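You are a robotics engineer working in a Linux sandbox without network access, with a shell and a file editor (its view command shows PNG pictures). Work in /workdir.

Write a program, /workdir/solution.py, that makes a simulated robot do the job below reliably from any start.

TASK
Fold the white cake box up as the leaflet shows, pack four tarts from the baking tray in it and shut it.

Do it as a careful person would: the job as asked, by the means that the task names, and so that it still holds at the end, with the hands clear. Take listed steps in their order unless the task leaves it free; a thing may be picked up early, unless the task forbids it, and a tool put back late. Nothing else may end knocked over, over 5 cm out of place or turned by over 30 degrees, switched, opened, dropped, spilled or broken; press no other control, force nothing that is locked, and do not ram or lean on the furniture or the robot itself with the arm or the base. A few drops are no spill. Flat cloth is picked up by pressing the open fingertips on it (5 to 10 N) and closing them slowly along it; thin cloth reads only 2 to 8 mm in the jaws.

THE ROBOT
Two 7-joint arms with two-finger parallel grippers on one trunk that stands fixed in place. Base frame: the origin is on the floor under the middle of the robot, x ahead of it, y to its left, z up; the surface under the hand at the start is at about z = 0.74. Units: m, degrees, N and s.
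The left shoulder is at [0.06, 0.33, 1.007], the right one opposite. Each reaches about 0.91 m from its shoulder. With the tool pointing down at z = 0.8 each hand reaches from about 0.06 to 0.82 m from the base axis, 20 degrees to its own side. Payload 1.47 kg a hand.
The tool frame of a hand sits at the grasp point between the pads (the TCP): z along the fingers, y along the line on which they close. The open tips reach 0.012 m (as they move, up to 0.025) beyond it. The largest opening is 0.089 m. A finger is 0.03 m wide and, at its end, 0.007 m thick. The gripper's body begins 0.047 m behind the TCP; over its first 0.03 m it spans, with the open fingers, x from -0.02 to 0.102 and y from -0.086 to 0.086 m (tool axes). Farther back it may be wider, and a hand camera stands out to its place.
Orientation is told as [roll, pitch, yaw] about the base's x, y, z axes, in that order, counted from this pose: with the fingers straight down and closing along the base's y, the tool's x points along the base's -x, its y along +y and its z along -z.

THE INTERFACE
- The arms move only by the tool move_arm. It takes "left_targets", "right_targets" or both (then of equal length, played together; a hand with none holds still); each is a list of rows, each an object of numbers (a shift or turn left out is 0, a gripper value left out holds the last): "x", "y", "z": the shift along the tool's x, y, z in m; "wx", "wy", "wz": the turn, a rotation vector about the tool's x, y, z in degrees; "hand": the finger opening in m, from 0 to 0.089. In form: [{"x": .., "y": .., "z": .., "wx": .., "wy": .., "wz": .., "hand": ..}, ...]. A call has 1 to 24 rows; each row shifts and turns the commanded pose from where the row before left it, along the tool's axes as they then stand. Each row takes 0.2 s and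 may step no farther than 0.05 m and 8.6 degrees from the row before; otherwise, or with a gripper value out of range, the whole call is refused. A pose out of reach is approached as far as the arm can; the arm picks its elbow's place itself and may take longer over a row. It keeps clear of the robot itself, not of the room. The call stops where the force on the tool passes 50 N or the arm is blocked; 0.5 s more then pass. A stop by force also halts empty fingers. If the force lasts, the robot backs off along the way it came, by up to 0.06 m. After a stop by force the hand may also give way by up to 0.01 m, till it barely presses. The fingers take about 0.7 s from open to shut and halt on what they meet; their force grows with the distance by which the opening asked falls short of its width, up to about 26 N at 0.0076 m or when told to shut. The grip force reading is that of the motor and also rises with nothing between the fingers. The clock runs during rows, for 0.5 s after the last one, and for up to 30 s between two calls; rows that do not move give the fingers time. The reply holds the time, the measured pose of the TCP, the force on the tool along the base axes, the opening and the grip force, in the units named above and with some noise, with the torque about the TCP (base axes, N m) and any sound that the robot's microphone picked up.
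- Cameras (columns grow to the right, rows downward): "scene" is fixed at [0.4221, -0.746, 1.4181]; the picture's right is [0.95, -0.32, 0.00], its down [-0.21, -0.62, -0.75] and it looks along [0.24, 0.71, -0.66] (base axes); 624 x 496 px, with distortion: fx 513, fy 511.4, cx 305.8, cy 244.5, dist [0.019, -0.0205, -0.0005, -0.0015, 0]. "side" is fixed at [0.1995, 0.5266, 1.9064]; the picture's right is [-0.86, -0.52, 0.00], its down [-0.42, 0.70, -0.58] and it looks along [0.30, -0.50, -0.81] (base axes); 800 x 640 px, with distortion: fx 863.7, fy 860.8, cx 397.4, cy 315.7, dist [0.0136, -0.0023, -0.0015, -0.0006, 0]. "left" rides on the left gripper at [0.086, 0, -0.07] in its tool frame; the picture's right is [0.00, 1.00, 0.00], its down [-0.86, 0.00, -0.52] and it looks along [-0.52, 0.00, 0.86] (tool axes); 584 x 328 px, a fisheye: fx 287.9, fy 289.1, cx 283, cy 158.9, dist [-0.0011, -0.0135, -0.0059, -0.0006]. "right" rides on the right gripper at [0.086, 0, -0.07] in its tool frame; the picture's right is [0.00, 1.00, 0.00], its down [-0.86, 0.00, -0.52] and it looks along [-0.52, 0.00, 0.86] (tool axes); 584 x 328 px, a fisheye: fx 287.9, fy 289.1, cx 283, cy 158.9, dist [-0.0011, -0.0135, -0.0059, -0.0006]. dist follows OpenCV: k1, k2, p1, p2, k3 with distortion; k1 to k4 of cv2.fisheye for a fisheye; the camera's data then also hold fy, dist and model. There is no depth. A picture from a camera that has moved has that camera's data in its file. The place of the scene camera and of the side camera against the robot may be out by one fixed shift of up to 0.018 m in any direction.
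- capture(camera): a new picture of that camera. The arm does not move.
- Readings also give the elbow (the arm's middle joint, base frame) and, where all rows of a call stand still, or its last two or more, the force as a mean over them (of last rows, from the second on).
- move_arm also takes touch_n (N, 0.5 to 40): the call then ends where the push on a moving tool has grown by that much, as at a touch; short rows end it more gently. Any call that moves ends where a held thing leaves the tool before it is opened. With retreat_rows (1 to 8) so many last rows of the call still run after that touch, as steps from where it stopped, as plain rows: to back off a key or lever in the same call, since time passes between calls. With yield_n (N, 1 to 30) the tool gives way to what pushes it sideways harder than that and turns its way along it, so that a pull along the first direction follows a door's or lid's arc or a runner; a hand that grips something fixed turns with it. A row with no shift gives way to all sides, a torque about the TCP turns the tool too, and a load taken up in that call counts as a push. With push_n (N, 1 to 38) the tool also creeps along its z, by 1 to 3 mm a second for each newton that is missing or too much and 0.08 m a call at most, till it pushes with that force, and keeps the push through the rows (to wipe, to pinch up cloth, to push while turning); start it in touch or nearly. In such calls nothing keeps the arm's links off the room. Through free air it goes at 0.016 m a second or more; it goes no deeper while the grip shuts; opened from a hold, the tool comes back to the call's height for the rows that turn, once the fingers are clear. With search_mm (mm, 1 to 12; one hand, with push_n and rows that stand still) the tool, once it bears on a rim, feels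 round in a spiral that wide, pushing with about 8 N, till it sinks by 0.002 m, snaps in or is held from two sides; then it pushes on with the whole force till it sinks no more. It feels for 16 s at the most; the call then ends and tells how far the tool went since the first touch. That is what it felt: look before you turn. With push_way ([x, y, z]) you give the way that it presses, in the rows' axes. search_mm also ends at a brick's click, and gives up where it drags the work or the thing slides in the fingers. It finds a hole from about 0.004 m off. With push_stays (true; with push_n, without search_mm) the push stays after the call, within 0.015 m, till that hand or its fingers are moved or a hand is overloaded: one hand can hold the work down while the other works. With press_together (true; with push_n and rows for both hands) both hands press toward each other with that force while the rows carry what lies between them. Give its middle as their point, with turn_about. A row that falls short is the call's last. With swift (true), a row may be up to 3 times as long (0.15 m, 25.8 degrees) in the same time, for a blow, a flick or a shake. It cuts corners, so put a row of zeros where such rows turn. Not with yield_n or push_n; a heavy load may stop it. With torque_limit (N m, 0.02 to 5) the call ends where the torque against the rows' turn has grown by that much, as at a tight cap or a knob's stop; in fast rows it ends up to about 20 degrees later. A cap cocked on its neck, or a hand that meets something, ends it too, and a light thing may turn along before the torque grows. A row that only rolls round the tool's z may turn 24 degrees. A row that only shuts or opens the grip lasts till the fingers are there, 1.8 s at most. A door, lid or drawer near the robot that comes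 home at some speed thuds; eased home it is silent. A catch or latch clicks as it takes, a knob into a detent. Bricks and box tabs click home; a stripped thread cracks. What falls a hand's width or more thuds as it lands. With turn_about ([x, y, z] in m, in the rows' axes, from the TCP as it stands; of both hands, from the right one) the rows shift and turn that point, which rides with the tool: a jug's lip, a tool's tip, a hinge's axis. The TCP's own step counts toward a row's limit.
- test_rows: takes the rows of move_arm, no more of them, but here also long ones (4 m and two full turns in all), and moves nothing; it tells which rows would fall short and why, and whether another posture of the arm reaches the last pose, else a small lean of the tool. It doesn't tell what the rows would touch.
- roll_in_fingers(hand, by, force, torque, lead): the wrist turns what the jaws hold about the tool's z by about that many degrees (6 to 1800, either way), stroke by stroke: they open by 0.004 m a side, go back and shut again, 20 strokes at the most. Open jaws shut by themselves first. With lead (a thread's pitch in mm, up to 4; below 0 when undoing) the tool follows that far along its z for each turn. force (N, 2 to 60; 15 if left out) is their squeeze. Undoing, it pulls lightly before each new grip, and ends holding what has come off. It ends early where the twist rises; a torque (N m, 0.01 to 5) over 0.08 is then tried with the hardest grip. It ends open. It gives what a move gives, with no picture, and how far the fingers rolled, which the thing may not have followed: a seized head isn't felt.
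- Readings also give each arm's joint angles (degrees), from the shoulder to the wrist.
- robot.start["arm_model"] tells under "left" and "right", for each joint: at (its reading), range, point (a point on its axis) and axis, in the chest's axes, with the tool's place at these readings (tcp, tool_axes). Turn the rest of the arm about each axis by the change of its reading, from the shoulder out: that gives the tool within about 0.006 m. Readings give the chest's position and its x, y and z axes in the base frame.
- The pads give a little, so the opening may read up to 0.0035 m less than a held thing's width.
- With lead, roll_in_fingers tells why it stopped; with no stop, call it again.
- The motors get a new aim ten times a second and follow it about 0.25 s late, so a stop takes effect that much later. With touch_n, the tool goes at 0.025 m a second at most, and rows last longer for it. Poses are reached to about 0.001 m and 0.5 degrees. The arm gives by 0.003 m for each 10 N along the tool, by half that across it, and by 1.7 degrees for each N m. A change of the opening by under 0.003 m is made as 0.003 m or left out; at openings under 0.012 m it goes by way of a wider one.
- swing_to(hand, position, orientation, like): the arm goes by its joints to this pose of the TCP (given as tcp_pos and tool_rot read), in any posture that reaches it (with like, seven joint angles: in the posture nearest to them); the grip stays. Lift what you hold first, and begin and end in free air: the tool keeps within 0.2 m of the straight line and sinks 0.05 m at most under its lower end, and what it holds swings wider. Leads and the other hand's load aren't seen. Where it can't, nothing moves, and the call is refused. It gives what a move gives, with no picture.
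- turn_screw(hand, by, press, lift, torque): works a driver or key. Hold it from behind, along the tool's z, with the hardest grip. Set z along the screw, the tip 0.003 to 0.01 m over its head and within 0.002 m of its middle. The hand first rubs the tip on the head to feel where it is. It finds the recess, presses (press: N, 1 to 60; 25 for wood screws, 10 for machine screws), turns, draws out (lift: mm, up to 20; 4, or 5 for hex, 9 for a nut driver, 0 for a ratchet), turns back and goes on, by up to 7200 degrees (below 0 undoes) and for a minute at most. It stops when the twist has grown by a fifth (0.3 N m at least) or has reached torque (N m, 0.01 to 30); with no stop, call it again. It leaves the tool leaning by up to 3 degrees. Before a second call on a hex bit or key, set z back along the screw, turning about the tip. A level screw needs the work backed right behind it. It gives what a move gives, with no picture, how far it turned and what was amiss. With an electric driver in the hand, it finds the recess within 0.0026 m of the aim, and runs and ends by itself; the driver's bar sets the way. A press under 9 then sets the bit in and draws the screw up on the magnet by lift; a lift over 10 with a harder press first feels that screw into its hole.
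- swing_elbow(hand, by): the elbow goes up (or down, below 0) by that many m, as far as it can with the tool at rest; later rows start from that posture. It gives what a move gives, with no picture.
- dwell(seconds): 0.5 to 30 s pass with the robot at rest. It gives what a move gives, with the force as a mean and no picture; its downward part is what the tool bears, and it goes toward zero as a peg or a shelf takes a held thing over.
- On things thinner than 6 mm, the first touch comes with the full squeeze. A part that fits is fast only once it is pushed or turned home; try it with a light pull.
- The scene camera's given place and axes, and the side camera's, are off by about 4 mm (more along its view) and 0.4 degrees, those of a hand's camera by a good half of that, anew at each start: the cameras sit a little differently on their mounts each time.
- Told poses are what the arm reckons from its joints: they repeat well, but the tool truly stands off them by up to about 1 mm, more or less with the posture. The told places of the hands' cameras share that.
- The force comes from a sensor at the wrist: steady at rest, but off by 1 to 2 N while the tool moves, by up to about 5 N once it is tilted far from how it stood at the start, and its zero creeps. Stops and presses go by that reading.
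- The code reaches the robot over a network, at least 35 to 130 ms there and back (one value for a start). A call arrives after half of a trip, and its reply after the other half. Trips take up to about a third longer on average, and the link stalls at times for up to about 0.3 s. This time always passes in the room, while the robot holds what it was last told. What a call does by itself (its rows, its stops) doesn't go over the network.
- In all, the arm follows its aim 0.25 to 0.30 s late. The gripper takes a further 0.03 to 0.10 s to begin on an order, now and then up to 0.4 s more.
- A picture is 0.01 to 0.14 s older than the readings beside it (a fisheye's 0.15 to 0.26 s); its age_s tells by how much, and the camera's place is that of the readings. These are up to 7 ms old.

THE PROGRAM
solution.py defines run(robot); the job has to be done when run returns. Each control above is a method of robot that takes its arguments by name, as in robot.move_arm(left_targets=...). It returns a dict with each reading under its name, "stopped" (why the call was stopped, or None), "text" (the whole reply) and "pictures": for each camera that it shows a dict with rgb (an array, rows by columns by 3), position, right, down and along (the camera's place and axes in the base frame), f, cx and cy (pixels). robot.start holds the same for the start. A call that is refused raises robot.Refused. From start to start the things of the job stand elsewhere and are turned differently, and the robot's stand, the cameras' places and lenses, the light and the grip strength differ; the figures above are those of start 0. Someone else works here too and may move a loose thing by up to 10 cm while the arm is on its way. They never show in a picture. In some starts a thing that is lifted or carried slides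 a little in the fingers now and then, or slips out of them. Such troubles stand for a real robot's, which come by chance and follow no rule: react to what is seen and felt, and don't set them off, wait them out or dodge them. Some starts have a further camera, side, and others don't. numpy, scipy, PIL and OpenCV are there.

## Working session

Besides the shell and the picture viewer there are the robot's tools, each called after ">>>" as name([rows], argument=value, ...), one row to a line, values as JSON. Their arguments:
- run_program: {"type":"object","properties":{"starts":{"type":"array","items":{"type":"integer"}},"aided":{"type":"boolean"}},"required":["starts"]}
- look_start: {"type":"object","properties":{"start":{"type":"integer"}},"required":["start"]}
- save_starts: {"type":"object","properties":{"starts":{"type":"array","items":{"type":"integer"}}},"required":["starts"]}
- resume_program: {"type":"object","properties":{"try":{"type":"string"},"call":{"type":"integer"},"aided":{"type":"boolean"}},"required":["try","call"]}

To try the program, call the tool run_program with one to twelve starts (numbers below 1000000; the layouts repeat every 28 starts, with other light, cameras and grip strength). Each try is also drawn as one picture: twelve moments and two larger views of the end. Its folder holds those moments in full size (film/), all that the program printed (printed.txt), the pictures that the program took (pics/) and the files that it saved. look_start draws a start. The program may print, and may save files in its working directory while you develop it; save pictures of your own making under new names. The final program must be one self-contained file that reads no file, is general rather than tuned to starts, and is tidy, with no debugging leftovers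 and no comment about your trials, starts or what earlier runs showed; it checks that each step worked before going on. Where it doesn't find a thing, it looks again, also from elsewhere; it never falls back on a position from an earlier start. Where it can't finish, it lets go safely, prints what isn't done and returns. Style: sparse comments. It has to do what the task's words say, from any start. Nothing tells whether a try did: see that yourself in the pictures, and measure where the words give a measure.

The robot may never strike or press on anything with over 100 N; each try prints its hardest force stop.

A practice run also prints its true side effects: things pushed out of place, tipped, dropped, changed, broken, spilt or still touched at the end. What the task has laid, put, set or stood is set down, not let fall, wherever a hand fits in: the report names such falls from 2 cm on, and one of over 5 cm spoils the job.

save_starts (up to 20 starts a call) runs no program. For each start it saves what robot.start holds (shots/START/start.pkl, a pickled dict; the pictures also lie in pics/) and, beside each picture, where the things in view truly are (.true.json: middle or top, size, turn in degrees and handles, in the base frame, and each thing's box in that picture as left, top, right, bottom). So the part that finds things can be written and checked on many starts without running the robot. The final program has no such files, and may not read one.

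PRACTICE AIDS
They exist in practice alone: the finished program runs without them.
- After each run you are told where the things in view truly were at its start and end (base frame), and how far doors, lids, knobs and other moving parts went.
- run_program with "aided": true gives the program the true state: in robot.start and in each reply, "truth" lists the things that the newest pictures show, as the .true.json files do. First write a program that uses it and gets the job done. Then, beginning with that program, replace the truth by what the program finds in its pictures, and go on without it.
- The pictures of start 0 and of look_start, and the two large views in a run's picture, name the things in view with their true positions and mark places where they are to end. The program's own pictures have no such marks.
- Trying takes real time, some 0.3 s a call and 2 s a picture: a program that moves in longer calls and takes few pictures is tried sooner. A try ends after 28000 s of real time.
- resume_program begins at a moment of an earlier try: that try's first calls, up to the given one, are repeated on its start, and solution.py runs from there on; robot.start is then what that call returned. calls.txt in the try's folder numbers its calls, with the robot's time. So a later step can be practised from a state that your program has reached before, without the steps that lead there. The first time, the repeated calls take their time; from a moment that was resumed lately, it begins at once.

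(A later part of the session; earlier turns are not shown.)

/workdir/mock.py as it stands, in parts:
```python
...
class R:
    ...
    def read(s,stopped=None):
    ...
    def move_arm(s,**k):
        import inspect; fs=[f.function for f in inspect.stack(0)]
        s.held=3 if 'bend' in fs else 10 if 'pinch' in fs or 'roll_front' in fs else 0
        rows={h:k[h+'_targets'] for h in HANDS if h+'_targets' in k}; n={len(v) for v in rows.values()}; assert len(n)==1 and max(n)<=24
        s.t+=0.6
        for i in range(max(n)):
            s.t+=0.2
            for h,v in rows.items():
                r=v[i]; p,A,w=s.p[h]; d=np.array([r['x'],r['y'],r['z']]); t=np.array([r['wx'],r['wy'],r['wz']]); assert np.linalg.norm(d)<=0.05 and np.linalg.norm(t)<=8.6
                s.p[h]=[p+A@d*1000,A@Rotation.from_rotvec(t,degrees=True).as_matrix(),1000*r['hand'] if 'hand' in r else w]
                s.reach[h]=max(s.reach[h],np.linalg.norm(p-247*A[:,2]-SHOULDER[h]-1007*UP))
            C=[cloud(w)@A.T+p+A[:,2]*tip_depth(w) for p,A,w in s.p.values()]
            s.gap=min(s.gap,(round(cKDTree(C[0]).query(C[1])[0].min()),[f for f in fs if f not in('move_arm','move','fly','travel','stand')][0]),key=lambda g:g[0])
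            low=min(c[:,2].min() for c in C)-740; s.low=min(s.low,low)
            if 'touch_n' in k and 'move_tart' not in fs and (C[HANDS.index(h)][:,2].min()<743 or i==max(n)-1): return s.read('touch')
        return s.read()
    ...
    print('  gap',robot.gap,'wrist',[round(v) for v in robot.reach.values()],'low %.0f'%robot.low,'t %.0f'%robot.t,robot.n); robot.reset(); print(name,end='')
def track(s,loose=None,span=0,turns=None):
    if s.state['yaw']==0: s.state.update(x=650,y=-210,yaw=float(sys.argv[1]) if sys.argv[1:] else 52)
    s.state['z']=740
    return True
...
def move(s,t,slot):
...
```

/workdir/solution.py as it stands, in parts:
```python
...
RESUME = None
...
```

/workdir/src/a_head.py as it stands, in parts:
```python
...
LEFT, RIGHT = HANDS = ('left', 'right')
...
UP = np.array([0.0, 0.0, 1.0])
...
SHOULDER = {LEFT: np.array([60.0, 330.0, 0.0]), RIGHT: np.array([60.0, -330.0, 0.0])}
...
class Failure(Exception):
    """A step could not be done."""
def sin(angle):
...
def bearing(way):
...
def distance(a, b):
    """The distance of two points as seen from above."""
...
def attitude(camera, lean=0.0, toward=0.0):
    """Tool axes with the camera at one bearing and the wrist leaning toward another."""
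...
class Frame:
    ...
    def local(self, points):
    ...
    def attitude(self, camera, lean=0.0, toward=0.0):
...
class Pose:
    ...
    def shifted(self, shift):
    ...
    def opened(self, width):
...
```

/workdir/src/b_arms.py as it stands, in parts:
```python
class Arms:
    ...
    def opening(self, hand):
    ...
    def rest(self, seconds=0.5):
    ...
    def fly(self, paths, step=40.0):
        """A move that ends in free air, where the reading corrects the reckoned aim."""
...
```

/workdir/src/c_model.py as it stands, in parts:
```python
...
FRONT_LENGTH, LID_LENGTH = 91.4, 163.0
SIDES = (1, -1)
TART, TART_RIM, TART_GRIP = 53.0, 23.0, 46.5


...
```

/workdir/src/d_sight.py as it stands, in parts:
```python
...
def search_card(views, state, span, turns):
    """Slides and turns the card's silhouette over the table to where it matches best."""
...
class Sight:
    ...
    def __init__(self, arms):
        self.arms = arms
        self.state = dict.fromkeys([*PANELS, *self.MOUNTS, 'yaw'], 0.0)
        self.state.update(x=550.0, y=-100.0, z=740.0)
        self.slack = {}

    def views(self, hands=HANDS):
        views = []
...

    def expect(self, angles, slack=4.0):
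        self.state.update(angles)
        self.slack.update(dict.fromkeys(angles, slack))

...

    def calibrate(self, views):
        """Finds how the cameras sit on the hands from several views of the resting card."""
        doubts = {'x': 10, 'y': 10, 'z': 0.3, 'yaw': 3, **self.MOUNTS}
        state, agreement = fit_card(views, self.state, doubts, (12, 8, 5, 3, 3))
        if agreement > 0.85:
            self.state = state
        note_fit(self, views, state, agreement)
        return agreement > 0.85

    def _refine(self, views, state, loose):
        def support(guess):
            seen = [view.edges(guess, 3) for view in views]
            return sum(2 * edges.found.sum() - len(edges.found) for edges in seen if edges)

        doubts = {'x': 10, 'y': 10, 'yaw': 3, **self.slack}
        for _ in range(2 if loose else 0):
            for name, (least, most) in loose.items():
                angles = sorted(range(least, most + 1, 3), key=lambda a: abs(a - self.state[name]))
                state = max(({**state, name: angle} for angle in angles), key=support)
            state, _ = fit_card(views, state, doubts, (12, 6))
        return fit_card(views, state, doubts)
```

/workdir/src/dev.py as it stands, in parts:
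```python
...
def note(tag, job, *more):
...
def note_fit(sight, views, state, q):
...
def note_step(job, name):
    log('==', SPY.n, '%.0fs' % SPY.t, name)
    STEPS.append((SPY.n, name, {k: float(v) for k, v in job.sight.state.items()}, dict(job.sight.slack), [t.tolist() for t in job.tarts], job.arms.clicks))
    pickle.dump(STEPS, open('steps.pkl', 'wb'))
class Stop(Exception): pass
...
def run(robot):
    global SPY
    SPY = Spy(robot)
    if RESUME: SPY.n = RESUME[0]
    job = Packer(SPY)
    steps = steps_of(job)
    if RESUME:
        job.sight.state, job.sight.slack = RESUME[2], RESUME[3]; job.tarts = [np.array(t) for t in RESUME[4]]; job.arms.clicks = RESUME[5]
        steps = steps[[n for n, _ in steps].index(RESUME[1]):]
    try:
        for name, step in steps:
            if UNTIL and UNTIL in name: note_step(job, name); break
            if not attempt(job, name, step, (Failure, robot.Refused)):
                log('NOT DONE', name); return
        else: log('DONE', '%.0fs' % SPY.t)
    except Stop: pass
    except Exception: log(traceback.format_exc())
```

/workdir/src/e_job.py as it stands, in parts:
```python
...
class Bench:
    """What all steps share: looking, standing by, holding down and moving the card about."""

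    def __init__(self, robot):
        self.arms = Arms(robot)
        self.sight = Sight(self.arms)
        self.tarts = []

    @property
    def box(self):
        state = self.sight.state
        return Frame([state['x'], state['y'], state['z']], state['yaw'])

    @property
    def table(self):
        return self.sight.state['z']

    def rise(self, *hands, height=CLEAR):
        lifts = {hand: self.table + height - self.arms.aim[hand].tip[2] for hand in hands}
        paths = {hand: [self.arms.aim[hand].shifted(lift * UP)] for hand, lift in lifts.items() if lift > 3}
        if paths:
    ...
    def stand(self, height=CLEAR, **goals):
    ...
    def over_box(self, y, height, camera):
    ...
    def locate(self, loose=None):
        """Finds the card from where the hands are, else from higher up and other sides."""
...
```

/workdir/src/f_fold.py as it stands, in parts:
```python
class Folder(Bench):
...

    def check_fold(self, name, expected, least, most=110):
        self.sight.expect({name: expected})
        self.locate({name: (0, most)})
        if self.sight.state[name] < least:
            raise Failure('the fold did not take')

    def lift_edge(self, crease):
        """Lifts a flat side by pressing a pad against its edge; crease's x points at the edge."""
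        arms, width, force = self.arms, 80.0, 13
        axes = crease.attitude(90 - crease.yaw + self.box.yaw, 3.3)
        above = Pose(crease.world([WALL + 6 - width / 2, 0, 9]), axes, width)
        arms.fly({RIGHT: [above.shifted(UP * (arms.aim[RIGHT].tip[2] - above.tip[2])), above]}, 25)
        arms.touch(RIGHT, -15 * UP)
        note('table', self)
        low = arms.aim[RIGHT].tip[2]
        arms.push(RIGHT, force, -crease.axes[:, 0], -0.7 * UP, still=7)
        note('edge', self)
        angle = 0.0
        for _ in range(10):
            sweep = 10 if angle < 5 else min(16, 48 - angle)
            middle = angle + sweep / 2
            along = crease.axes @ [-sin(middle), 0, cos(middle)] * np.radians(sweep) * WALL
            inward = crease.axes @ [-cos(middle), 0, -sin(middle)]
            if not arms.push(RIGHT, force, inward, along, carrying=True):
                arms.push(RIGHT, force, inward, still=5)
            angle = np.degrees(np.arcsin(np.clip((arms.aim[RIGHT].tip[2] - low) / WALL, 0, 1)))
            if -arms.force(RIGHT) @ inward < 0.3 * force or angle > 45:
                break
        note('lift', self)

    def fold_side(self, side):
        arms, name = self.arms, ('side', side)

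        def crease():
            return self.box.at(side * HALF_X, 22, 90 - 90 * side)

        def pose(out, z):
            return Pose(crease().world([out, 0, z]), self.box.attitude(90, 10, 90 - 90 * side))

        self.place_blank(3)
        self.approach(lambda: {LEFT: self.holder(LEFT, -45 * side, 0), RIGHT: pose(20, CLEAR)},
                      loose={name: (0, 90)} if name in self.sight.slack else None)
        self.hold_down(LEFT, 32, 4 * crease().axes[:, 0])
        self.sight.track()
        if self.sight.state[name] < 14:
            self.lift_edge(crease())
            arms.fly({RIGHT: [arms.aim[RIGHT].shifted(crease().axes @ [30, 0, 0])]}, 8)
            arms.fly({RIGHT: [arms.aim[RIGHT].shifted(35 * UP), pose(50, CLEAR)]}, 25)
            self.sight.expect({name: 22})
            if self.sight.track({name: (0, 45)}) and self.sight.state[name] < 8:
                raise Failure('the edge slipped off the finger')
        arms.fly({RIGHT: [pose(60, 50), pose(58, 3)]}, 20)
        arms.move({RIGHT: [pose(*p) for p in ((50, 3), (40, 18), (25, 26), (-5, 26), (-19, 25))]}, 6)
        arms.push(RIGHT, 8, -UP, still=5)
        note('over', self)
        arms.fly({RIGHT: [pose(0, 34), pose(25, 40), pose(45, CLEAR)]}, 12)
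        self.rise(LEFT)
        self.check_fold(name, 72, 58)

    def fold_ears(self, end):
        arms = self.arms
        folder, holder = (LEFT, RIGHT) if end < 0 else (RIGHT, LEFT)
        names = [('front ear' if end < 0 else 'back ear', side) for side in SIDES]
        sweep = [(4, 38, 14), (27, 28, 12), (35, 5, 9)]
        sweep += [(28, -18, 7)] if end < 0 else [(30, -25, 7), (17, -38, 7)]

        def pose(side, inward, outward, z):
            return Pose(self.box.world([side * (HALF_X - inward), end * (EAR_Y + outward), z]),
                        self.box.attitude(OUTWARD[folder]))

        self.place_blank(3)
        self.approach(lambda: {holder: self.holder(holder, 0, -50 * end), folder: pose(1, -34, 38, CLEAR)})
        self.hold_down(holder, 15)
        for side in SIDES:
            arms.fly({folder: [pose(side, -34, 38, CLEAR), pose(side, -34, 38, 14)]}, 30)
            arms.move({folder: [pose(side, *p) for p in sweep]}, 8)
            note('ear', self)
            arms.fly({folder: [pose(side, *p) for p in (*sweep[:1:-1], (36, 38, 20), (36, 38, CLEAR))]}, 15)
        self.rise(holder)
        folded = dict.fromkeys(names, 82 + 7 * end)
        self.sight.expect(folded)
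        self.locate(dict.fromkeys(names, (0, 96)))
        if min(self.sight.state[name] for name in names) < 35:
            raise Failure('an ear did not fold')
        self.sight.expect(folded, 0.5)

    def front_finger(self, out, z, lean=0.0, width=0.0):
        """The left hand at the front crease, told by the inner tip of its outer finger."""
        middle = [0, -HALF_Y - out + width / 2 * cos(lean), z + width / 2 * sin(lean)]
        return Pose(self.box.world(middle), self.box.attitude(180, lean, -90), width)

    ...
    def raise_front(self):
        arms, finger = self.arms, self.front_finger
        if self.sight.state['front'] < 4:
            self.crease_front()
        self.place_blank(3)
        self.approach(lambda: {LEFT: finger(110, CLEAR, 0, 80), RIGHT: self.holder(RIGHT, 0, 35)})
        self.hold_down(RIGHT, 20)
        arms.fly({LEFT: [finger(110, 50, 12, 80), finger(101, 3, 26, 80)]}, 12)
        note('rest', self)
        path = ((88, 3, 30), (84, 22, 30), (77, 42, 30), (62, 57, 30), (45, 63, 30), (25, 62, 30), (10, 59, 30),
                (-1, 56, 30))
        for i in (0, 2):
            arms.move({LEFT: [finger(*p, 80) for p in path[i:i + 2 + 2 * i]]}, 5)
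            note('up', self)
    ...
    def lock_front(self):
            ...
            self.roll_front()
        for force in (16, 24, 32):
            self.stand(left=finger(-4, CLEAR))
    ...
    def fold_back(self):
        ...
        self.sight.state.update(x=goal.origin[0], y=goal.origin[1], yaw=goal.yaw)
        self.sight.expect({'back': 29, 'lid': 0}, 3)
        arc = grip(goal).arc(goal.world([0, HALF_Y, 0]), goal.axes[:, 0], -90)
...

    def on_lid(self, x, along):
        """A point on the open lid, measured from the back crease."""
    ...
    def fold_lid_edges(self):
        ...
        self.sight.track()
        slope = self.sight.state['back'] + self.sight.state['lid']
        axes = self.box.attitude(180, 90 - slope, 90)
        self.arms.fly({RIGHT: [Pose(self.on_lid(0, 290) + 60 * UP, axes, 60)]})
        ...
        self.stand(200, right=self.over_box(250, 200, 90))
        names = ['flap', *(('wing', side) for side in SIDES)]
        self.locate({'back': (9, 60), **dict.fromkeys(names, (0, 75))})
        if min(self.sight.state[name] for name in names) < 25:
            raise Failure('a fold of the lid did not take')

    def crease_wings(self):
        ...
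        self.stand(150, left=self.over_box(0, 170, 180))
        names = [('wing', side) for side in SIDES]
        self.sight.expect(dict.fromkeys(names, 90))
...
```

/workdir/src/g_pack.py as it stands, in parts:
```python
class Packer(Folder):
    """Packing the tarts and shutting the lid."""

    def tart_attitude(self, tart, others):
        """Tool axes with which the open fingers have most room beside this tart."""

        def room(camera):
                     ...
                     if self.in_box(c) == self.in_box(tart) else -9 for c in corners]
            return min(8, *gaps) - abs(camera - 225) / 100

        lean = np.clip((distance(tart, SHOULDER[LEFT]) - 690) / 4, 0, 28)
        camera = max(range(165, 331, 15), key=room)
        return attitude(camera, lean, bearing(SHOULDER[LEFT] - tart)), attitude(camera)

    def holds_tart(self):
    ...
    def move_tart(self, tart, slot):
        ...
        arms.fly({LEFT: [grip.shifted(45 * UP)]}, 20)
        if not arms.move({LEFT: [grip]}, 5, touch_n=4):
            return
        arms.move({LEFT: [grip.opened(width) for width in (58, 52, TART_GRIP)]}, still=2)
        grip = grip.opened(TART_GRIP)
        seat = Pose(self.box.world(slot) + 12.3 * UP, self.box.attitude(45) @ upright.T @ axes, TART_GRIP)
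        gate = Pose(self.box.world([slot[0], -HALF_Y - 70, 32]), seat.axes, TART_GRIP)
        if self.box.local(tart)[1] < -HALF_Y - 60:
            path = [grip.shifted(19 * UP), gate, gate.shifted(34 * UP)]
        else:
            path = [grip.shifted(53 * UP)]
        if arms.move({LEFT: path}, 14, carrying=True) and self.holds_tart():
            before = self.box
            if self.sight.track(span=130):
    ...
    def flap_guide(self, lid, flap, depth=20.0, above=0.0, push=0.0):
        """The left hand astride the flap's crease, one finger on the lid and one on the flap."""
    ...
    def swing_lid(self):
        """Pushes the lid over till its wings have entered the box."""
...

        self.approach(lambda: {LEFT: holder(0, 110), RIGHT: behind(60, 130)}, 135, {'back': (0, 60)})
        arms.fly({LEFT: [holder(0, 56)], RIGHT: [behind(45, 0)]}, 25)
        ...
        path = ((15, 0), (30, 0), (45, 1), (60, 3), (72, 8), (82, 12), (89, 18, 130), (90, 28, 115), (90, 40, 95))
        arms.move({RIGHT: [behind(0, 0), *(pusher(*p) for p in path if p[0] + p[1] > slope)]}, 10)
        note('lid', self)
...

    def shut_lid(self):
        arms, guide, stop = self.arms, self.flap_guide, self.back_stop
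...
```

```bash
cd /workdir && python3 - <<'E'
p='src/d_sight.py'; s=open(p).read()
a=s.index('    def expect(self'); b=s.index('    def calibrate')
s=s[:a]+'''    def expect(self, angles, slack=3.0):
        self.state.update(angles)
        self.expected.update(angles)
        self.slack.update(dict.fromkeys(angles, slack))

    def track(self, loose=None, span=0, turns=range(-48, 49, 4), guesses=()):
        """Updates the state and gives the share of edges that agree, or 0 if the card isn't found.

        loose gives ranges for folds, span how far to search if need be, guesses other folds to try.
        """
        views, loose, start = self.views(), loose or {}, {**self.state, **self.expected}
        fits = [self._refine(views, {**start, **guess}, loose) for guess in ({}, *guesses)]
        if span and max(agreement for _, agreement in fits) < 0.8:
            fits.append(self._refine(views, search_card(views, start, span, turns), loose))
        state, agreement = max(fits, key=lambda fit: fit[1])
        note_fit(self, views, state, agreement)
        if agreement < self.AGREEMENT:
            return 0.0
        self.state = state
        self.expected.update({name: state[name] for name in loose})
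        return agreement

'''+s[b:]
s=s.replace("        self.slack = {}\n\n    def views","        self.expected = {}\n        self.slack = {}\n\n    def views")
s=s.replace('''    def _refine(self, views, state, loose):''','''    def _refine(self, views, start, loose):''')
s=s.replace('''        doubts = {'x': 10, 'y': 10, 'yaw': 3, **self.slack}
''','''        state, doubts = start, {'x': 10, 'y': 10, 'yaw': 3, **self.slack}
''')
s=s.replace("abs(a - self.state[name]))","abs(a - start[name]))")
open(p,'w').write(s)

p='src/f_fold.py'; s=open(p).read()
a=s.index('    def check_fold'); b=s.index('    def lift_edge')
s=s[:a]+'''    def check_folds(self, names, angle, least, most=105):
        """Makes sure that folds which should spring back to this angle have taken."""
        folded = dict.fromkeys(names, angle)
        self.sight.expect(folded)
        self.locate(dict.fromkeys(names, (0, most)))
        if min(self.sight.state[name] for name in names) < least:
            raise Failure('the fold did not take')
        self.sight.expect(folded)

'''+s[b:]
s=s.replace("self.check_fold(name, 72, 58)","self.check_folds([name], 71, 58)")
import re
s=re.sub(r"check_fold\(('\w+'),",r"check_folds([\1],",s)
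s=s.replace("check_folds(['front'], 12, 4, 45)","check_folds(['front'], 17, 5, 45)").replace("state['front'] < 4:","state['front'] < 5:")
a=s.index("        folded = dict.fromkeys(names, 82 + 7 * end)"); b=s.index("    def front_finger")
s=s[:a]+"        self.check_folds(names, 82 + 7 * end, 35, 96)\n\n"+s[b:]
s=s.replace("for force in (16, 24, 32):","for force in (24, 28, 32):")
s=s.replace("self.sight.expect({'back': 29, 'lid': 0}, 3)","self.sight.expect({'back': 28})")
s=s.replace("check_folds(['back'], 29, 18, 60)","check_folds(['back'], 28, 18, 60)")
s=s.replace('''        names = ['flap', *(('wing', side) for side in SIDES)]
        self.locate({'back': (9, 60), **dict.fromkeys(names, (0, 75))})
        if min(self.sight.state[name] for name in names) < 25:
            raise Failure('a fold of the lid did not take')
''','''        self.check_folds(['flap', *WINGS], 50, 25, 75)
''')
a=s.index("        names = [('wing', side) for side in SIDES]")
s=s[:a]+'''        self.sight.expect(dict.fromkeys(WINGS, 91))
        self.locate({'back': (0, 60)})
        self.check_folds(WINGS, 91, 76)
        self.sight.expect(dict.fromkeys(WINGS, 91), 1)
        note('creased', self)
'''
open(p,'w').write(s)
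p='src/c_model.py'; s=open(p).read()
s=s.replace("SIDES = (1, -1)\n","SIDES = (1, -1)\nWINGS = [('wing', side) for side in SIDES]\n")
open(p,'w').write(s)

p='src/g_pack.py'; s=open(p).read()
s=s.replace('''            return min(8, *gaps) - abs(camera - 225) / 100

        lean = np.clip((distance(tart, SHOULDER[LEFT]) - 690) / 4, 0, 28)
        camera = max(range(165, 331, 15), key=room)
        return attitude(camera, lean, bearing(SHOULDER[LEFT] - tart)), attitude(camera)
''','''            return min(8, *gaps) - abs(camera - 225) / 100 - lean * abs(sin(camera - toward)) / 2

        lean = np.clip((distance(tart, SHOULDER[LEFT]) - 690) / 4, 0, 28)
        toward = bearing(SHOULDER[LEFT] - tart)
        camera = max(range(150, 316, 15), key=room)
        return attitude(camera, lean, toward), attitude(camera)
''')
s=s.replace('''        if not arms.move({LEFT: [grip]}, 5, touch_n=4):
            return
        arms.move({LEFT: [grip.opened(width) for width in (58, 52, TART_GRIP)]}, still=2)
        grip = grip.opened(TART_GRIP)
''','''        arms.move({LEFT: [grip]}, 5, touch_n=4)
        note('down', self, self.box.local(tart).round())
        if arms.aim[LEFT].tip[2] > grip.tip[2] + 3:
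            return
        arms.move({LEFT: [grip.opened(width) for width in (58, 52, TART_GRIP)]}, still=2)
        grip = grip.opened(TART_GRIP)
        for _ in range(3):
            if arms.opening(LEFT) > TART_GRIP + 2.5:
                arms.move({LEFT: [grip]}, still=2)
        arms.aim[LEFT] = arms.aim[LEFT].opened(TART_GRIP)
        note('took', self, round(arms.opening(LEFT), 1), arms.reading['left_grip_force'])
''')
s=s.replace("135, {'back': (0, 60)})","135)")
a=s.index("    def shut_lid")
s=s[:a]+'''    def tuck_flap(self):
        """Bends the flap in and leads it down behind the front wall while the other hand backs the box."""
        arms, guide, stop = self.arms, self.flap_guide, self.back_stop
        arms.fly({LEFT: [guide(60, 46, above=55), guide(60, 46, above=25)]}, 25)
        arms.move({LEFT: [guide(66, 46)]}, 5)
        note('take', self)
        arms.fly({RIGHT: [arms.aim[RIGHT].shifted(self.box.axes @ [0, 20, 20]), stop(110, 70, 10), stop(100)]}, 25)
        arms.move({RIGHT: [stop(88)]}, 4)
        for lid, flap, push in ((68, 65, 1), (69, 80, 2), (70, 92, 3), (72, 102, 4), (77, 102, 4), (83, 102, 4)):
            arms.move({LEFT: [guide(lid, flap, push=push)], RIGHT: [stop(88 - push)]}, 4)
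            note('flap', self)
        for lid, flap, depth, push in ((84, 90, 17, 3), (85, 60, 15, 1), (87, 20, 15, 0)):
            arms.move({LEFT: [guide(lid, flap, depth, push=push)], RIGHT: [stop(86)]}, 4)
        arms.fly({RIGHT: [stop(120, 60)]}, 15)

    def check_lid(self):
        """Tells whether the lid lies shut; if not, finds how far it has sprung open."""
        sight, loose = self.sight, {'lid': (0, 93), 'back': (0, 90)}
        shut = {'back': 88, 'lid': 92}
        self.stand(260, left=self.over_box(-90, 260, 0), right=self.over_box(100, 260, 180))
        if not sight.track(loose, guesses=[shut, {'back': 43, 'lid': 40}, {'back': 40, 'lid': 10}]):
            self.locate(loose)
        if self.lid_slope < 150:
            return False
        self.stand(left=self.over_box(-110, 130, 0), right=self.over_box(80, 130, 180))
        sight.expect({**shut, 'flap': 87}, 0.5)
        as_shut = sight.track()
        sight.expect(shut)
        at_best = sight.track(loose)
        self.rise(*HANDS, height=240)
        note('checked', self)
        return as_shut > max(0, at_best - 0.05)

    def shut_lid(self):
        arms = self.arms
        if self.lid_moved and self.check_lid():
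            return
        self.lid_moved = True
        if self.lid_slope < 150:
            self.swing_lid()
            self.tuck_flap()
        else:
            self.stand(130, right=self.over_box(200, 200, 90), left=self.flap_guide(90.5, 0, 12, above=85))
        arms.move({LEFT: [self.flap_guide(90.5, 0, 12)]}, 4, touch_n=10)
        arms.push(LEFT, 10, -UP, still=6)
        note('press', self)
        arms.fly({LEFT: [arms.aim[LEFT].shifted(self.box.axes @ [0, -10, 40]),
                         arms.aim[LEFT].shifted(self.box.axes @ [0, -70, 70])]}, 10)
        arms.rest(3)
        if not self.check_lid():
            raise Failure('the lid does not lie shut')
'''
s=s.replace('''    """Packing the tarts and shutting the lid."""
''','''    """Packing the tarts and shutting the lid."""

    lid_moved = False
''')
s=s.replace("        slope = self.sight.state['back'] + self.sight.state['lid']\n","").replace("p[0] + p[1] > slope)","p[0] + p[1] > self.lid_slope)")
open(p,'w').write(s)
p='src/f_fold.py'; s=open(p).read()
s=s.replace("        slope = self.sight.state['back'] + self.sight.state['lid']\n        axes = self.box.attitude(180, 90 - slope, 90)","        axes = self.box.attitude(180, 90 - self.lid_slope, 90)")
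s=s.replace('''    def on_lid(self''','''    @property
    def lid_slope(self):
        return self.sight.state['back'] + self.sight.state['lid']

    def on_lid(self''')
open(p,'w').write(s)
p='src/dev.py'; s=open(p).read()
s=s.replace("job.arms.clicks))\n","job.arms.clicks, {k: float(v) for k, v in job.sight.expected.items()}))\n").replace("job.arms.clicks = RESUME[5]","job.arms.clicks = RESUME[5]; job.sight.expected = RESUME[6] if RESUME[6:] else {}")
open(p,'w').write(s)
s=open('mock.py').read()
s=s.replace("s.held=3 if 'bend' in fs else","s.held=3 if 'bend' in fs or 'crease_front' in fs else").replace("turns=None):","turns=None,guesses=()):\n    if guesses: s.state.update(guesses[0])")
open('mock.py','w').write(s)
E
./mk trouble=4; python3 mock.py 170 | tail -9
```

```text
fold up the front wall  gap (37, 'raise_front') wrist [570, 493] low -1 t 207 97
roll the front wall over and lock it  gap (16, 'roll_front') wrist [639, 448] low 6 t 262 129
fold up the back wall  gap (82, 'fold_back') wrist [616, 522] low 14 t 287 139
fold the wings and the flap  gap (75, 'bend') wrist [511, 605] low 2 t 345 165
crease the wings  gap (26, 'crease_wings') wrist [670, 618] low 3 t 389 184
pack four tarts  gap (52, 'move_tart') wrist [693, 618] low 9 t 496 232
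shut the lidThe box is folded, holds four tarts and is shut.
  gap (17, 'tuck_flap') wrist [629, 537] low 28 t 560 263
```

```bash
cd /workdir && sed -i 's/finger(101, 3, 26, 80)/finger(101, 6, 26, 80)/; s/path = ((88, 3, 30), (84, 22, 30)/path = ((87, 6, 30), (83, 22, 30)/' src/f_fold.py && ./mk trouble=4
```

```text
(no output)
```

>>> run_program(starts=[1,2,4,10,11,17,18,19,21,25], aided=true)

```text
start 1: the program ran to its end; ended at 649 s after 407 calls; force stops 0; side effects: none; picture: runs/040_start1/film.png
truly, at the start (base frame, m): white cake box middle [0.605, -0.146, 0.751], turned -170.0 degrees; tart middle [0.59, 0.113, 0.766], turned 62.0 degrees; white cake box inside top [0.605, -0.148, 0.753], turned -170.0 degrees; tart middle [0.633, 0.192, 0.766], turned 142.0 degrees; tart middle [0.511, 0.156, 0.766], turned 102.0 degrees; tart middle [0.554, 0.235, 0.766], turned -178.0 degrees; baking tray middle [0.572, 0.174, 0.754], turned 62.0 degrees; white cake box right side middle [0.504, -0.164, 0.751], turned to 0.0 degrees (shut 90.0, open 0.0); white cake box right front ear middle [0.485, -0.056, 0.751], turned to -0.0 degrees (shut 90.0, open 0.0); white cake box inner wall middle [0.578, 0.009, 0.751], turned to 0.0 degrees (shut 90.0, open 0.0); white cake box wall top middle [0.582, -0.015, 0.751], turned to -0.0 degrees (shut 90.0, open 0.0); white cake box front wall middle [0.586, -0.04, 0.751], turned to -0.0 degrees (shut 90.0, open 0.0); white cake box right back ear middle [0.523, -0.27, 0.751], turned to 0.0 degrees (shut 90.0, open 0.0); white cake box left front ear middle [0.687, -0.02, 0.751], turned to -0.0 degrees (shut 90.0, open 0.0); yellow napkin middle [0.626, 0.46, 0.765], its own corners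 [[0.51, 0.504, 0.754], [0.546, 0.417, 0.75], [0.683, 0.364, 0.753], [0.657, 0.518, 0.754]], 33% lying open; white cake box back wall middle [0.624, -0.253, 0.751], turned to -0.0 degrees (shut 90.0, open 0.0)
truly, at the end (base frame, m): white cake box middle [0.459, -0.104, 0.751], turned 180.0 degrees; tart middle [0.425, -0.139, 0.765], turned 101.0 degrees; white cake box inside top [0.459, -0.106, 0.753], turned 180.0 degrees; tart middle [0.491, -0.141, 0.765], turned 61.0 degrees; tart middle [0.425, -0.073, 0.765], turned -180.0 degrees; tart middle [0.492, -0.073, 0.765], turned 142.0 degrees; white cake box wall top middle [0.46, -0.021, 0.795], turned to 84.5 degrees (shut 90.0, open 0.0); white cake box lid middle [0.459, -0.112, 0.794], turned to 93.1 degrees (shut 90.0, open 0.0); white cake box lid flap middle [0.46, -0.029, 0.776], turned to 86.3 degrees (shut 90.0, open 0.0); white cake box back wall middle [0.459, -0.192, 0.773], turned to 87.1 degrees (shut 90.0, open 0.0); white cake box front wall middle [0.46, -0.018, 0.773], turned to 89.3 degrees (shut 90.0, open 0.0); white cake box inner wall middle [0.46, -0.025, 0.774], turned to 94.5 degrees (shut 90.0, open 0.0); white cake box left back ear middle [0.516, -0.188, 0.773], turned to 89.4 degrees (shut 90.0, open 0.0); white cake box left front ear middle [0.514, -0.021, 0.773], turned to 89.5 degrees (shut 90.0, open 0.0); white cake box right back ear middle [0.401, -0.188, 0.773], turned to 89.4 degrees (shut 90.0, open 0.0); white cake box left lid wing middle [0.536, -0.109, 0.777], turned to 91.5 degrees (shut 90.0, open 0.0)
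truly, parts that move: white cake box right side turns from 90 (shut) to 0 (open) degrees: 0 at the start, 0 to 138.3 on the way, 88.8 at the end; white cake box right front ear turns from 90 (shut) to 0 (open) degrees: -0 at the start, -8 to 145.9 on the way, 89.5 at the end; white cake box inner wall turns from 90 (shut) to 0 (open) degrees: 0 at the start, 0 to 107.8 on the way, 94.5 at the end; white cake box wall top turns from 90 (shut) to 0 (open) degrees: -0 at the start, -0 to 98.7 on the way, 84.5 at the end; white cake box front wall turns from 90 (shut) to 0 (open) degrees: -0 at the start, -0 to 90.6 on the way, 89.3 at the end; white cake box right back ear turns from 90 (shut) to 0 (open) degrees: 0 at the start, -8 to 171.3 on the way, 89.4 at the end; white cake box left front ear turns from 90 (shut) to 0 (open) degrees: -0 at the start, -0.9 to 148.3 on the way, 89.5 at the end; white cake box back wall turns from 90 (shut) to 0 (open) degrees: -0 at the start, -2 to 90.6 on the way, 87.1 at the end

start 2: the program ran to its end; ended at 706 s after 467 calls; force stops 0; side effects: none; picture: runs/040_start2/film.png
truly, at the start (base frame, m): white cake box middle [0.611, -0.182, 0.742], turned -172.0 degrees; tart middle [0.582, 0.136, 0.758], turned 152.0 degrees; white cake box inside top [0.612, -0.184, 0.744], turned -172.0 degrees; tart middle [0.632, 0.252, 0.758], turned -168.0 degrees; tart middle [0.665, 0.169, 0.758], turned 112.0 degrees; tart middle [0.548, 0.219, 0.758], turned -128.0 degrees; white cake box right side middle [0.509, -0.198, 0.742], turned to 0.0 degrees (shut 90.0, open 0.0); baking tray middle [0.607, 0.194, 0.745], turned 112.0 degrees; white cake box right front ear middle [0.493, -0.088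, 0.742], turned to -0.0 degrees (shut 90.0, open 0.0); white cake box right back ear middle [0.525, -0.304, 0.742], turned to 0.0 degrees (shut 90.0, open 0.0); white cake box front wall middle [0.596, -0.075, 0.742], turned to -0.0 degrees (shut 90.0, open 0.0); white cake box wall top middle [0.592, -0.051, 0.742], turned to -0.0 degrees (shut 90.0, open 0.0); yellow napkin middle [0.622, 0.457, 0.757], its own corners [[0.505, 0.5, 0.745], [0.543, 0.414, 0.742], [0.68, 0.362, 0.744], [0.652, 0.516, 0.745]], 33% lying open; white cake box inner wall middle [0.588, -0.027, 0.742], turned to 0.0 degrees (shut 90.0, open 0.0); white cake box back wall middle [0.627, -0.29, 0.742], turned to -0.0 degrees (shut 90.0, open 0.0); white cake box right lid wing middle [0.55, -0.408, 0.742], turned to 0.0 degrees (shut 90.0, open 0.0)
truly, at the end (base frame, m): white cake box middle [0.455, -0.107, 0.742], turned 180.0 degrees; tart middle [0.421, -0.143, 0.757], turned 151.0 degrees; white cake box inside top [0.455, -0.109, 0.744], turned 180.0 degrees; tart middle [0.489, -0.143, 0.757], turned -129.0 degrees; tart middle [0.489, -0.141, 0.782], turned 113.0 degrees; tart middle [0.489, -0.143, 0.807], turned -166.0 degrees; white cake box lid flap middle [0.453, -0.387, 0.841], turned to 51.6 degrees (shut 90.0, open 0.0); white cake box left lid wing middle [0.53, -0.305, 0.809], turned to 91.9 degrees (shut 90.0, open 0.0); white cake box lid middle [0.454, -0.308, 0.792], turned to -0.9 degrees (shut 90.0, open 0.0); white cake box right lid wing middle [0.377, -0.304, 0.809], turned to 91.6 degrees (shut 90.0, open 0.0); white cake box wall top middle [0.455, -0.024, 0.786], turned to 82.2 degrees (shut 90.0, open 0.0); white cake box front wall middle [0.455, -0.02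, 0.764], turned to 89.4 degrees (shut 90.0, open 0.0); white cake box left back ear middle [0.512, -0.192, 0.764], turned to 86.3 degrees (shut 90.0, open 0.0); white cake box left front ear middle [0.51, -0.024, 0.765], turned to 89.5 degrees (shut 90.0, open 0.0); white cake box inner wall middle [0.455, -0.028, 0.765], turned to 96.8 degrees (shut 90.0, open 0.0); white cake box back wall middle [0.454, -0.214, 0.751], turned to 24.1 degrees (shut 90.0, open 0.0)
truly, parts that move: white cake box right side turns from 90 (shut) to 0 (open) degrees: 0 at the start, 0 to 138.6 on the way, 88.8 at the end; white cake box right front ear turns from 90 (shut) to 0 (open) degrees: -0 at the start, -8.3 to 145.5 on the way, 89.5 at the end; white cake box right back ear turns from 90 (shut) to 0 (open) degrees: 0 at the start, -8.3 to 172 on the way, 87.9 at the end; white cake box front wall turns from 90 (shut) to 0 (open) degrees: -0 at the start, -0 to 90.6 on the way, 89.4 at the end; white cake box wall top turns from 90 (shut) to 0 (open) degrees: -0 at the start, -0 to 87.7 on the way, 82.2 at the end; white cake box inner wall turns from 90 (shut) to 0 (open) degrees: 0 at the start, 0 to 109 on the way, 96.8 at the end; white cake box back wall turns from 90 (shut) to 0 (open) degrees: -0 at the start, -1.9 to 69 on the way, 24.1 at the end; white cake box right lid wing turns from 90 (shut) to 0 (open) degrees: 0 at the start, -0.2 to 172 on the way, 91.6 at the end

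start 4: the program ran to its end; ended at 702 s after 439 calls; force stops 0; side effects: none; picture: runs/040_start4/film.png
truly, at the start (base frame, m): white cake box middle [0.671, -0.179, 0.735], turned -173.0 degrees; tart middle [0.586, 0.157, 0.75], turned -100.0 degrees; white cake box inside top [0.671, -0.18, 0.737], turned -173.0 degrees; tart middle [0.654, 0.099, 0.75], turned 180.0 degrees; tart middle [0.713, 0.167, 0.75], turned 140.0 degrees; tart middle [0.644, 0.226, 0.75], turned -140.0 degrees; baking tray middle [0.649, 0.162, 0.738], turned 140.0 degrees; yellow napkin middle [0.636, 0.434, 0.749], its own corners [[0.519, 0.476, 0.738], [0.557, 0.389, 0.734], [0.695, 0.339, 0.736], [0.666, 0.492, 0.738]], 33% lying open; white cake box right side middle [0.569, -0.192, 0.735], turned to 0.0 degrees (shut 90.0, open 0.0); white cake box right front ear middle [0.555, -0.082, 0.735], turned to -0.0 degrees (shut 90.0, open 0.0); white cake box right back ear middle [0.583, -0.298, 0.735], turned to 0.0 degrees (shut 90.0, open 0.0); white cake box front wall middle [0.658, -0.071, 0.735], turned to -0.0 degrees (shut 90.0, open 0.0); white cake box wall top middle [0.655, -0.047, 0.735], turned to -0.0 degrees (shut 90.0, open 0.0); white cake box inner wall middle [0.652, -0.022, 0.735], turned to 0.0 degrees (shut 90.0, open 0.0); white cake box back wall middle [0.685, -0.286, 0.735], turned to -0.0 degrees (shut 90.0, open 0.0); white cake box right lid wing middle [0.605, -0.403, 0.735], turned to 0.0 degrees (shut 90.0, open 0.0)
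truly, at the end (base frame, m): white cake box middle [0.456, -0.103, 0.735], turned 180.0 degrees; tart middle [0.421, -0.14, 0.749], turned -101.0 degrees; white cake box inside top [0.456, -0.105, 0.737], turned 180.0 degrees; tart middle [0.49, -0.139, 0.749], turned 179.0 degrees; tart middle [0.425, -0.072, 0.749], turned -136.0 degrees; tart middle [0.488, -0.072, 0.749], turned 140.0 degrees; white cake box wall top middle [0.457, -0.019, 0.778], turned to 88.4 degrees (shut 90.0, open 0.0); white cake box lid middle [0.456, -0.11, 0.775], turned to 95.0 degrees (shut 90.0, open 0.0); white cake box back wall middle [0.456, -0.19, 0.757], turned to 87.3 degrees (shut 90.0, open 0.0); white cake box front wall middle [0.457, -0.016, 0.757], turned to 89.3 degrees (shut 90.0, open 0.0); white cake box inner wall middle [0.456, -0.023, 0.757], turned to 90.6 degrees (shut 90.0, open 0.0); white cake box lid flap middle [0.456, -0.028, 0.754], turned to 84.6 degrees (shut 90.0, open 0.0); white cake box left back ear middle [0.513, -0.186, 0.757], turned to 89.6 degrees (shut 90.0, open 0.0); white cake box right back ear middle [0.399, -0.186, 0.757], turned to 89.6 degrees (shut 90.0, open 0.0); white cake box right front ear middle [0.402, -0.019, 0.757], turned to 89.5 degrees (shut 90.0, open 0.0); white cake box left front ear middle [0.511, -0.02, 0.757], turned to 89.5 degrees (shut 90.0, open 0.0)
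truly, parts that move: white cake box right side turns from 90 (shut) to 0 (open) degrees: 0 at the start, 0 to 137.7 on the way, 89.5 at the end; white cake box right front ear turns from 90 (shut) to 0 (open) degrees: -0 at the start, -6.4 to 146.4 on the way, 89.5 at the end; white cake box right back ear turns from 90 (shut) to 0 (open) degrees: 0 at the start, -6.4 to 170.1 on the way, 89.6 at the end; white cake box front wall turns from 90 (shut) to 0 (open) degrees: -0 at the start, -0 to 90.6 on the way, 89.3 at the end; white cake box wall top turns from 90 (shut) to 0 (open) degrees: -0 at the start, -0 to 98.1 on the way, 88.4 at the end; white cake box inner wall turns from 90 (shut) to 0 (open) degrees: 0 at the start, 0 to 108.5 on the way, 90.6 at the end; white cake box back wall turns from 90 (shut) to 0 (open) degrees: -0 at the start, -1.9 to 90.6 on the way, 87.3 at the end; white cake box right lid wing turns from 90 (shut) to 0 (open) degrees: 0 at the start, 0 to 172 on the way, 91.5 at the end

start 10: the program ran to its end; ended at 670 s after 436 calls; force stops 0; side effects: none; picture: runs/040_start10/film.png
truly, at the start (base frame, m): white cake box middle [0.627, -0.241, 0.736], turned 170.0 degrees; tart middle [0.5, 0.174, 0.752], turned 58.0 degrees; white cake box inside top [0.626, -0.243, 0.738], turned 170.0 degrees; tart middle [0.586, 0.202, 0.752], turned 138.0 degrees; tart middle [0.614, 0.116, 0.752], turned 98.0 degrees; tart middle [0.528, 0.088, 0.752], turned 18.0 degrees; white cake box right side middle [0.525, -0.223, 0.736], turned to 0.0 degrees (shut 90.0, open 0.0); baking tray middle [0.557, 0.145, 0.739], turned 18.0 degrees; white cake box right front ear middle [0.544, -0.115, 0.736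], turned to -0.0 degrees (shut 90.0, open 0.0); white cake box right back ear middle [0.506, -0.329, 0.736], turned to 0.0 degrees (shut 90.0, open 0.0); white cake box front wall middle [0.645, -0.135, 0.736], turned to -0.0 degrees (shut 90.0, open 0.0); white cake box wall top middle [0.65, -0.11, 0.736], turned to -0.0 degrees (shut 90.0, open 0.0); white cake box inner wall middle [0.654, -0.086, 0.736], turned to 0.0 degrees (shut 90.0, open 0.0); yellow napkin middle [0.603, 0.403, 0.751], its own corners [[0.485, 0.444, 0.739], [0.525, 0.358, 0.736], [0.663, 0.309, 0.738], [0.632, 0.462, 0.739]], 33% lying open; white cake box back wall middle [0.608, -0.348, 0.736], turned to -0.0 degrees (shut 90.0, open 0.0); white cake box right lid wing middle [0.497, -0.436, 0.736], turned to 0.0 degrees (shut 90.0, open 0.0)
truly, at the end (base frame, m): white cake box middle [0.455, -0.101, 0.736], turned 180.0 degrees; tart middle [0.421, -0.135, 0.751], turned 18.0 degrees; white cake box inside top [0.455, -0.102, 0.738], turned 180.0 degrees; tart middle [0.487, -0.138, 0.751], turned 58.0 degrees; tart middle [0.42, -0.071, 0.751], turned 98.0 degrees; tart middle [0.488, -0.071, 0.751], turned 138.0 degrees; white cake box wall top middle [0.455, -0.017, 0.78], turned to 87.7 degrees (shut 90.0, open 0.0); white cake box lid middle [0.455, -0.108, 0.779], turned to 93.0 degrees (shut 90.0, open 0.0); white cake box lid flap middle [0.455, -0.025, 0.762], turned to 86.4 degrees (shut 90.0, open 0.0); white cake box back wall middle [0.454, -0.188, 0.758], turned to 87.1 degrees (shut 90.0, open 0.0); white cake box front wall middle [0.455, -0.014, 0.758], turned to 89.3 degrees (shut 90.0, open 0.0); white cake box inner wall middle [0.455, -0.021, 0.759], turned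 to 91.4 degrees (shut 90.0, open 0.0); white cake box right back ear middle [0.397, -0.184, 0.758], turned to 89.3 degrees (shut 90.0, open 0.0); white cake box right front ear middle [0.4, -0.017, 0.758], turned to 89.5 degrees (shut 90.0, open 0.0); white cake box left front ear middle [0.51, -0.017, 0.758], turned to 89.5 degrees (shut 90.0, open 0.0); white cake box left back ear middle [0.512, -0.184, 0.758], turned to 89.3 degrees (shut 90.0, open 0.0)
truly, parts that move: white cake box right side turns from 90 (shut) to 0 (open) degrees: 0 at the start, 0 to 137.3 on the way, 89 at the end; white cake box right front ear turns from 90 (shut) to 0 (open) degrees: -0 at the start, -5.8 to 145.6 on the way, 89.5 at the end; white cake box right back ear turns from 90 (shut) to 0 (open) degrees: 0 at the start, -5.8 to 171.7 on the way, 89.3 at the end; white cake box front wall turns from 90 (shut) to 0 (open) degrees: -0 at the start, -0 to 90.6 on the way, 89.3 at the end; white cake box wall top turns from 90 (shut) to 0 (open) degrees: -0 at the start, -0 to 98.8 on the way, 87.7 at the end; white cake box inner wall turns from 90 (shut) to 0 (open) degrees: 0 at the start, 0 to 108.8 on the way, 91.4 at the end; white cake box back wall turns from 90 (shut) to 0 (open) degrees: -0 at the start, -2.1 to 90.6 on the way, 87.1 at the end; white cake box right lid wing turns from 90 (shut) to 0 (open) degrees: 0 at the start, 0 to 172 on the way, 90.3 at the end

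start 11: the program ran to its end; ended at 247 s after 171 calls; force stops 0; side effects: tart box is still touched; picture: runs/040_start11/film.png
truly, at the start (base frame, m): white cake box middle [0.667, -0.175, 0.744], turned -170.0 degrees; tart middle [0.718, 0.1, 0.76], turned 67.0 degrees; white cake box inside top [0.667, -0.177, 0.746], turned -170.0 degrees; tart middle [0.65, 0.208, 0.76], turned 27.0 degrees; tart middle [0.631, 0.12, 0.76], turned -13.0 degrees; tart middle [0.738, 0.188, 0.76], turned 107.0 degrees; white cake box right side middle [0.566, -0.194, 0.744], turned to 0.0 degrees (shut 90.0, open 0.0); white cake box right front ear middle [0.546, -0.086, 0.744], turned to -0.0 degrees (shut 90.0, open 0.0); white cake box right back ear middle [0.586, -0.3, 0.744], turned to 0.0 degrees (shut 90.0, open 0.0); white cake box front wall middle [0.647, -0.069, 0.744], turned to -0.0 degrees (shut 90.0, open 0.0); white cake box wall top middle [0.643, -0.045, 0.744], turned to -0.0 degrees (shut 90.0, open 0.0); baking tray middle [0.684, 0.154, 0.747], turned -13.0 degrees; white cake box inner wall middle [0.638, -0.02, 0.744], turned to 0.0 degrees (shut 90.0, open 0.0); white cake box back wall middle [0.687, -0.282, 0.744], turned to -0.0 degrees (shut 90.0, open 0.0); white cake box right lid wing middle [0.614, -0.403, 0.744], turned to 0.0 degrees (shut 90.0, open 0.0)
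truly, at the end (base frame, m): white cake box middle [0.47, -0.147, 0.744], turned -173.0 degrees; tart middle [0.718, 0.1, 0.76], turned 67.0 degrees; white cake box inside top [0.471, -0.149, 0.746], turned -173.0 degrees; tart middle [0.65, 0.208, 0.76], turned 27.0 degrees; tart middle [0.631, 0.12, 0.76], turned -13.0 degrees; tart middle [0.738, 0.188, 0.76], turned 107.0 degrees; white cake box left side middle [0.573, -0.134, 0.745], turned to 0.0 degrees (shut 90.0, open 0.0); white cake box right side middle [0.368, -0.161, 0.745], turned to 0.0 degrees (shut 90.0, open 0.0); white cake box front wall middle [0.456, -0.04, 0.745], turned to 0.0 degrees (shut 90.0, open 0.0); white cake box left front ear middle [0.558, -0.025, 0.745], turned to 0.0 degrees (shut 90.0, open 0.0); white cake box back wall middle [0.484, -0.255, 0.744], turned to 0.0 degrees (shut 90.0, open 0.0); white cake box wall top middle [0.453, -0.015, 0.745], turned to -0.0 degrees (shut 90.0, open 0.0); white cake box left back ear middle [0.586, -0.241, 0.745], turned to 0.0 degrees (shut 90.0, open 0.0); white cake box right back ear middle [0.382, -0.267, 0.745], turned to 0.0 degrees (shut 90.0, open 0.0); white cake box inner wall middle [0.45, 0.009, 0.745], turned to 0.0 degrees (shut 90.0, open 0.0); white cake box right front ear middle [0.354, -0.051, 0.745], turned to 0.0 degrees (shut 90.0, open 0.0)
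truly, parts that move: white cake box right side turns from 90 (shut) to 0 (open) degrees: 0 at the start, 0 to 5.7 on the way, 0 at the end; white cake box right front ear turns from 90 (shut) to 0 (open) degrees: -0 at the start, -0 to -0 on the way, 0 at the end; white cake box right back ear turns from 90 (shut) to 0 (open) degrees: 0 at the start, 0 to 0 on the way, 0 at the end; white cake box front wall turns from 90 (shut) to 0 (open) degrees: -0 at the start, -0 to 0.1 on the way, 0 at the end; white cake box wall top turns from 90 (shut) to 0 (open) degrees: -0 at the start, -0 to -0 on the way, -0 at the end; white cake box inner wall turns from 90 (shut) to 0 (open) degrees: 0 at the start, 0 to 0 on the way, 0 at the end; white cake box back wall turns from 90 (shut) to 0 (open) degrees: -0 at the start, -0 to -0 on the way, 0 at the end; white cake box right lid wing turns from 90 (shut) to 0 (open) degrees: 0 at the start, 0 to 0 on the way, 0 at the end

start 17: the program ran to its end; ended at 660 s after 407 calls; force stops 0; side effects: none; picture: runs/040_start17/film.png
truly, at the start (base frame, m): white cake box middle [0.69, -0.139, 0.741], turned 152.0 degrees; tart middle [0.651, 0.26, 0.756], turned -117.0 degrees; white cake box inside top [0.689, -0.141, 0.742], turned 152.0 degrees; tart middle [0.711, 0.148, 0.756], turned -157.0 degrees; tart middle [0.737, 0.234, 0.756], turned 163.0 degrees; tart middle [0.625, 0.174, 0.756], turned -77.0 degrees; white cake box right back ear middle [0.549, -0.186, 0.741], turned to 0.0 degrees (shut 90.0, open 0.0); white cake box right lid wing middle [0.506, -0.284, 0.741], turned to 0.0 degrees (shut 90.0, open 0.0); white cake box right side middle [0.599, -0.091, 0.741], turned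 to 0.0 degrees (shut 90.0, open 0.0); white cake box back wall middle [0.639, -0.235, 0.741], turned to -0.0 degrees (shut 90.0, open 0.0); white cake box lid middle [0.59, -0.326, 0.741], turned to 0.0 degrees (shut 90.0, open 0.0); white cake box right front ear middle [0.651, 0.006, 0.741], turned to -0.0 degrees (shut 90.0, open 0.0); white cake box lid flap middle [0.544, -0.412, 0.741], turned to 0.0 degrees (shut 90.0, open 0.0); white cake box left back ear middle [0.73, -0.283, 0.741], turned to 0.0 degrees (shut 90.0, open 0.0); white cake box left lid wing middle [0.671, -0.372, 0.741], turned to 0.0 degrees (shut 90.0, open 0.0); white cake box front wall middle [0.741, -0.044, 0.741], turned to -0.0 degrees (shut 90.0, open 0.0)
truly, at the end (base frame, m): white cake box middle [0.456, -0.102, 0.741], turned 180.0 degrees; tart middle [0.422, -0.138, 0.755], turned -78.0 degrees; white cake box inside top [0.456, -0.104, 0.742], turned 180.0 degrees; tart middle [0.489, -0.137, 0.755], turned -158.0 degrees; tart middle [0.423, -0.071, 0.755], turned -117.0 degrees; tart middle [0.49, -0.07, 0.755], turned 163.0 degrees; white cake box wall top middle [0.456, -0.019, 0.784], turned to 88.3 degrees (shut 90.0, open 0.0); white cake box lid middle [0.456, -0.109, 0.784], turned to 93.0 degrees (shut 90.0, open 0.0); white cake box lid flap middle [0.456, -0.027, 0.767], turned to 86.4 degrees (shut 90.0, open 0.0); white cake box back wall middle [0.455, -0.19, 0.763], turned to 87.1 degrees (shut 90.0, open 0.0); white cake box front wall middle [0.456, -0.015, 0.763], turned to 89.3 degrees (shut 90.0, open 0.0); white cake box inner wall middle [0.456, -0.022, 0.763], turned to 90.7 degrees (shut 90.0, open 0.0); white cake box left front ear middle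 [0.511, -0.019, 0.763], turned to 89.5 degrees (shut 90.0, open 0.0); white cake box left back ear middle [0.513, -0.186, 0.763], turned to 89.3 degrees (shut 90.0, open 0.0); white cake box right front ear middle [0.401, -0.019, 0.763], turned to 89.5 degrees (shut 90.0, open 0.0); white cake box right back ear middle [0.398, -0.185, 0.763], turned to 89.3 degrees (shut 90.0, open 0.0)
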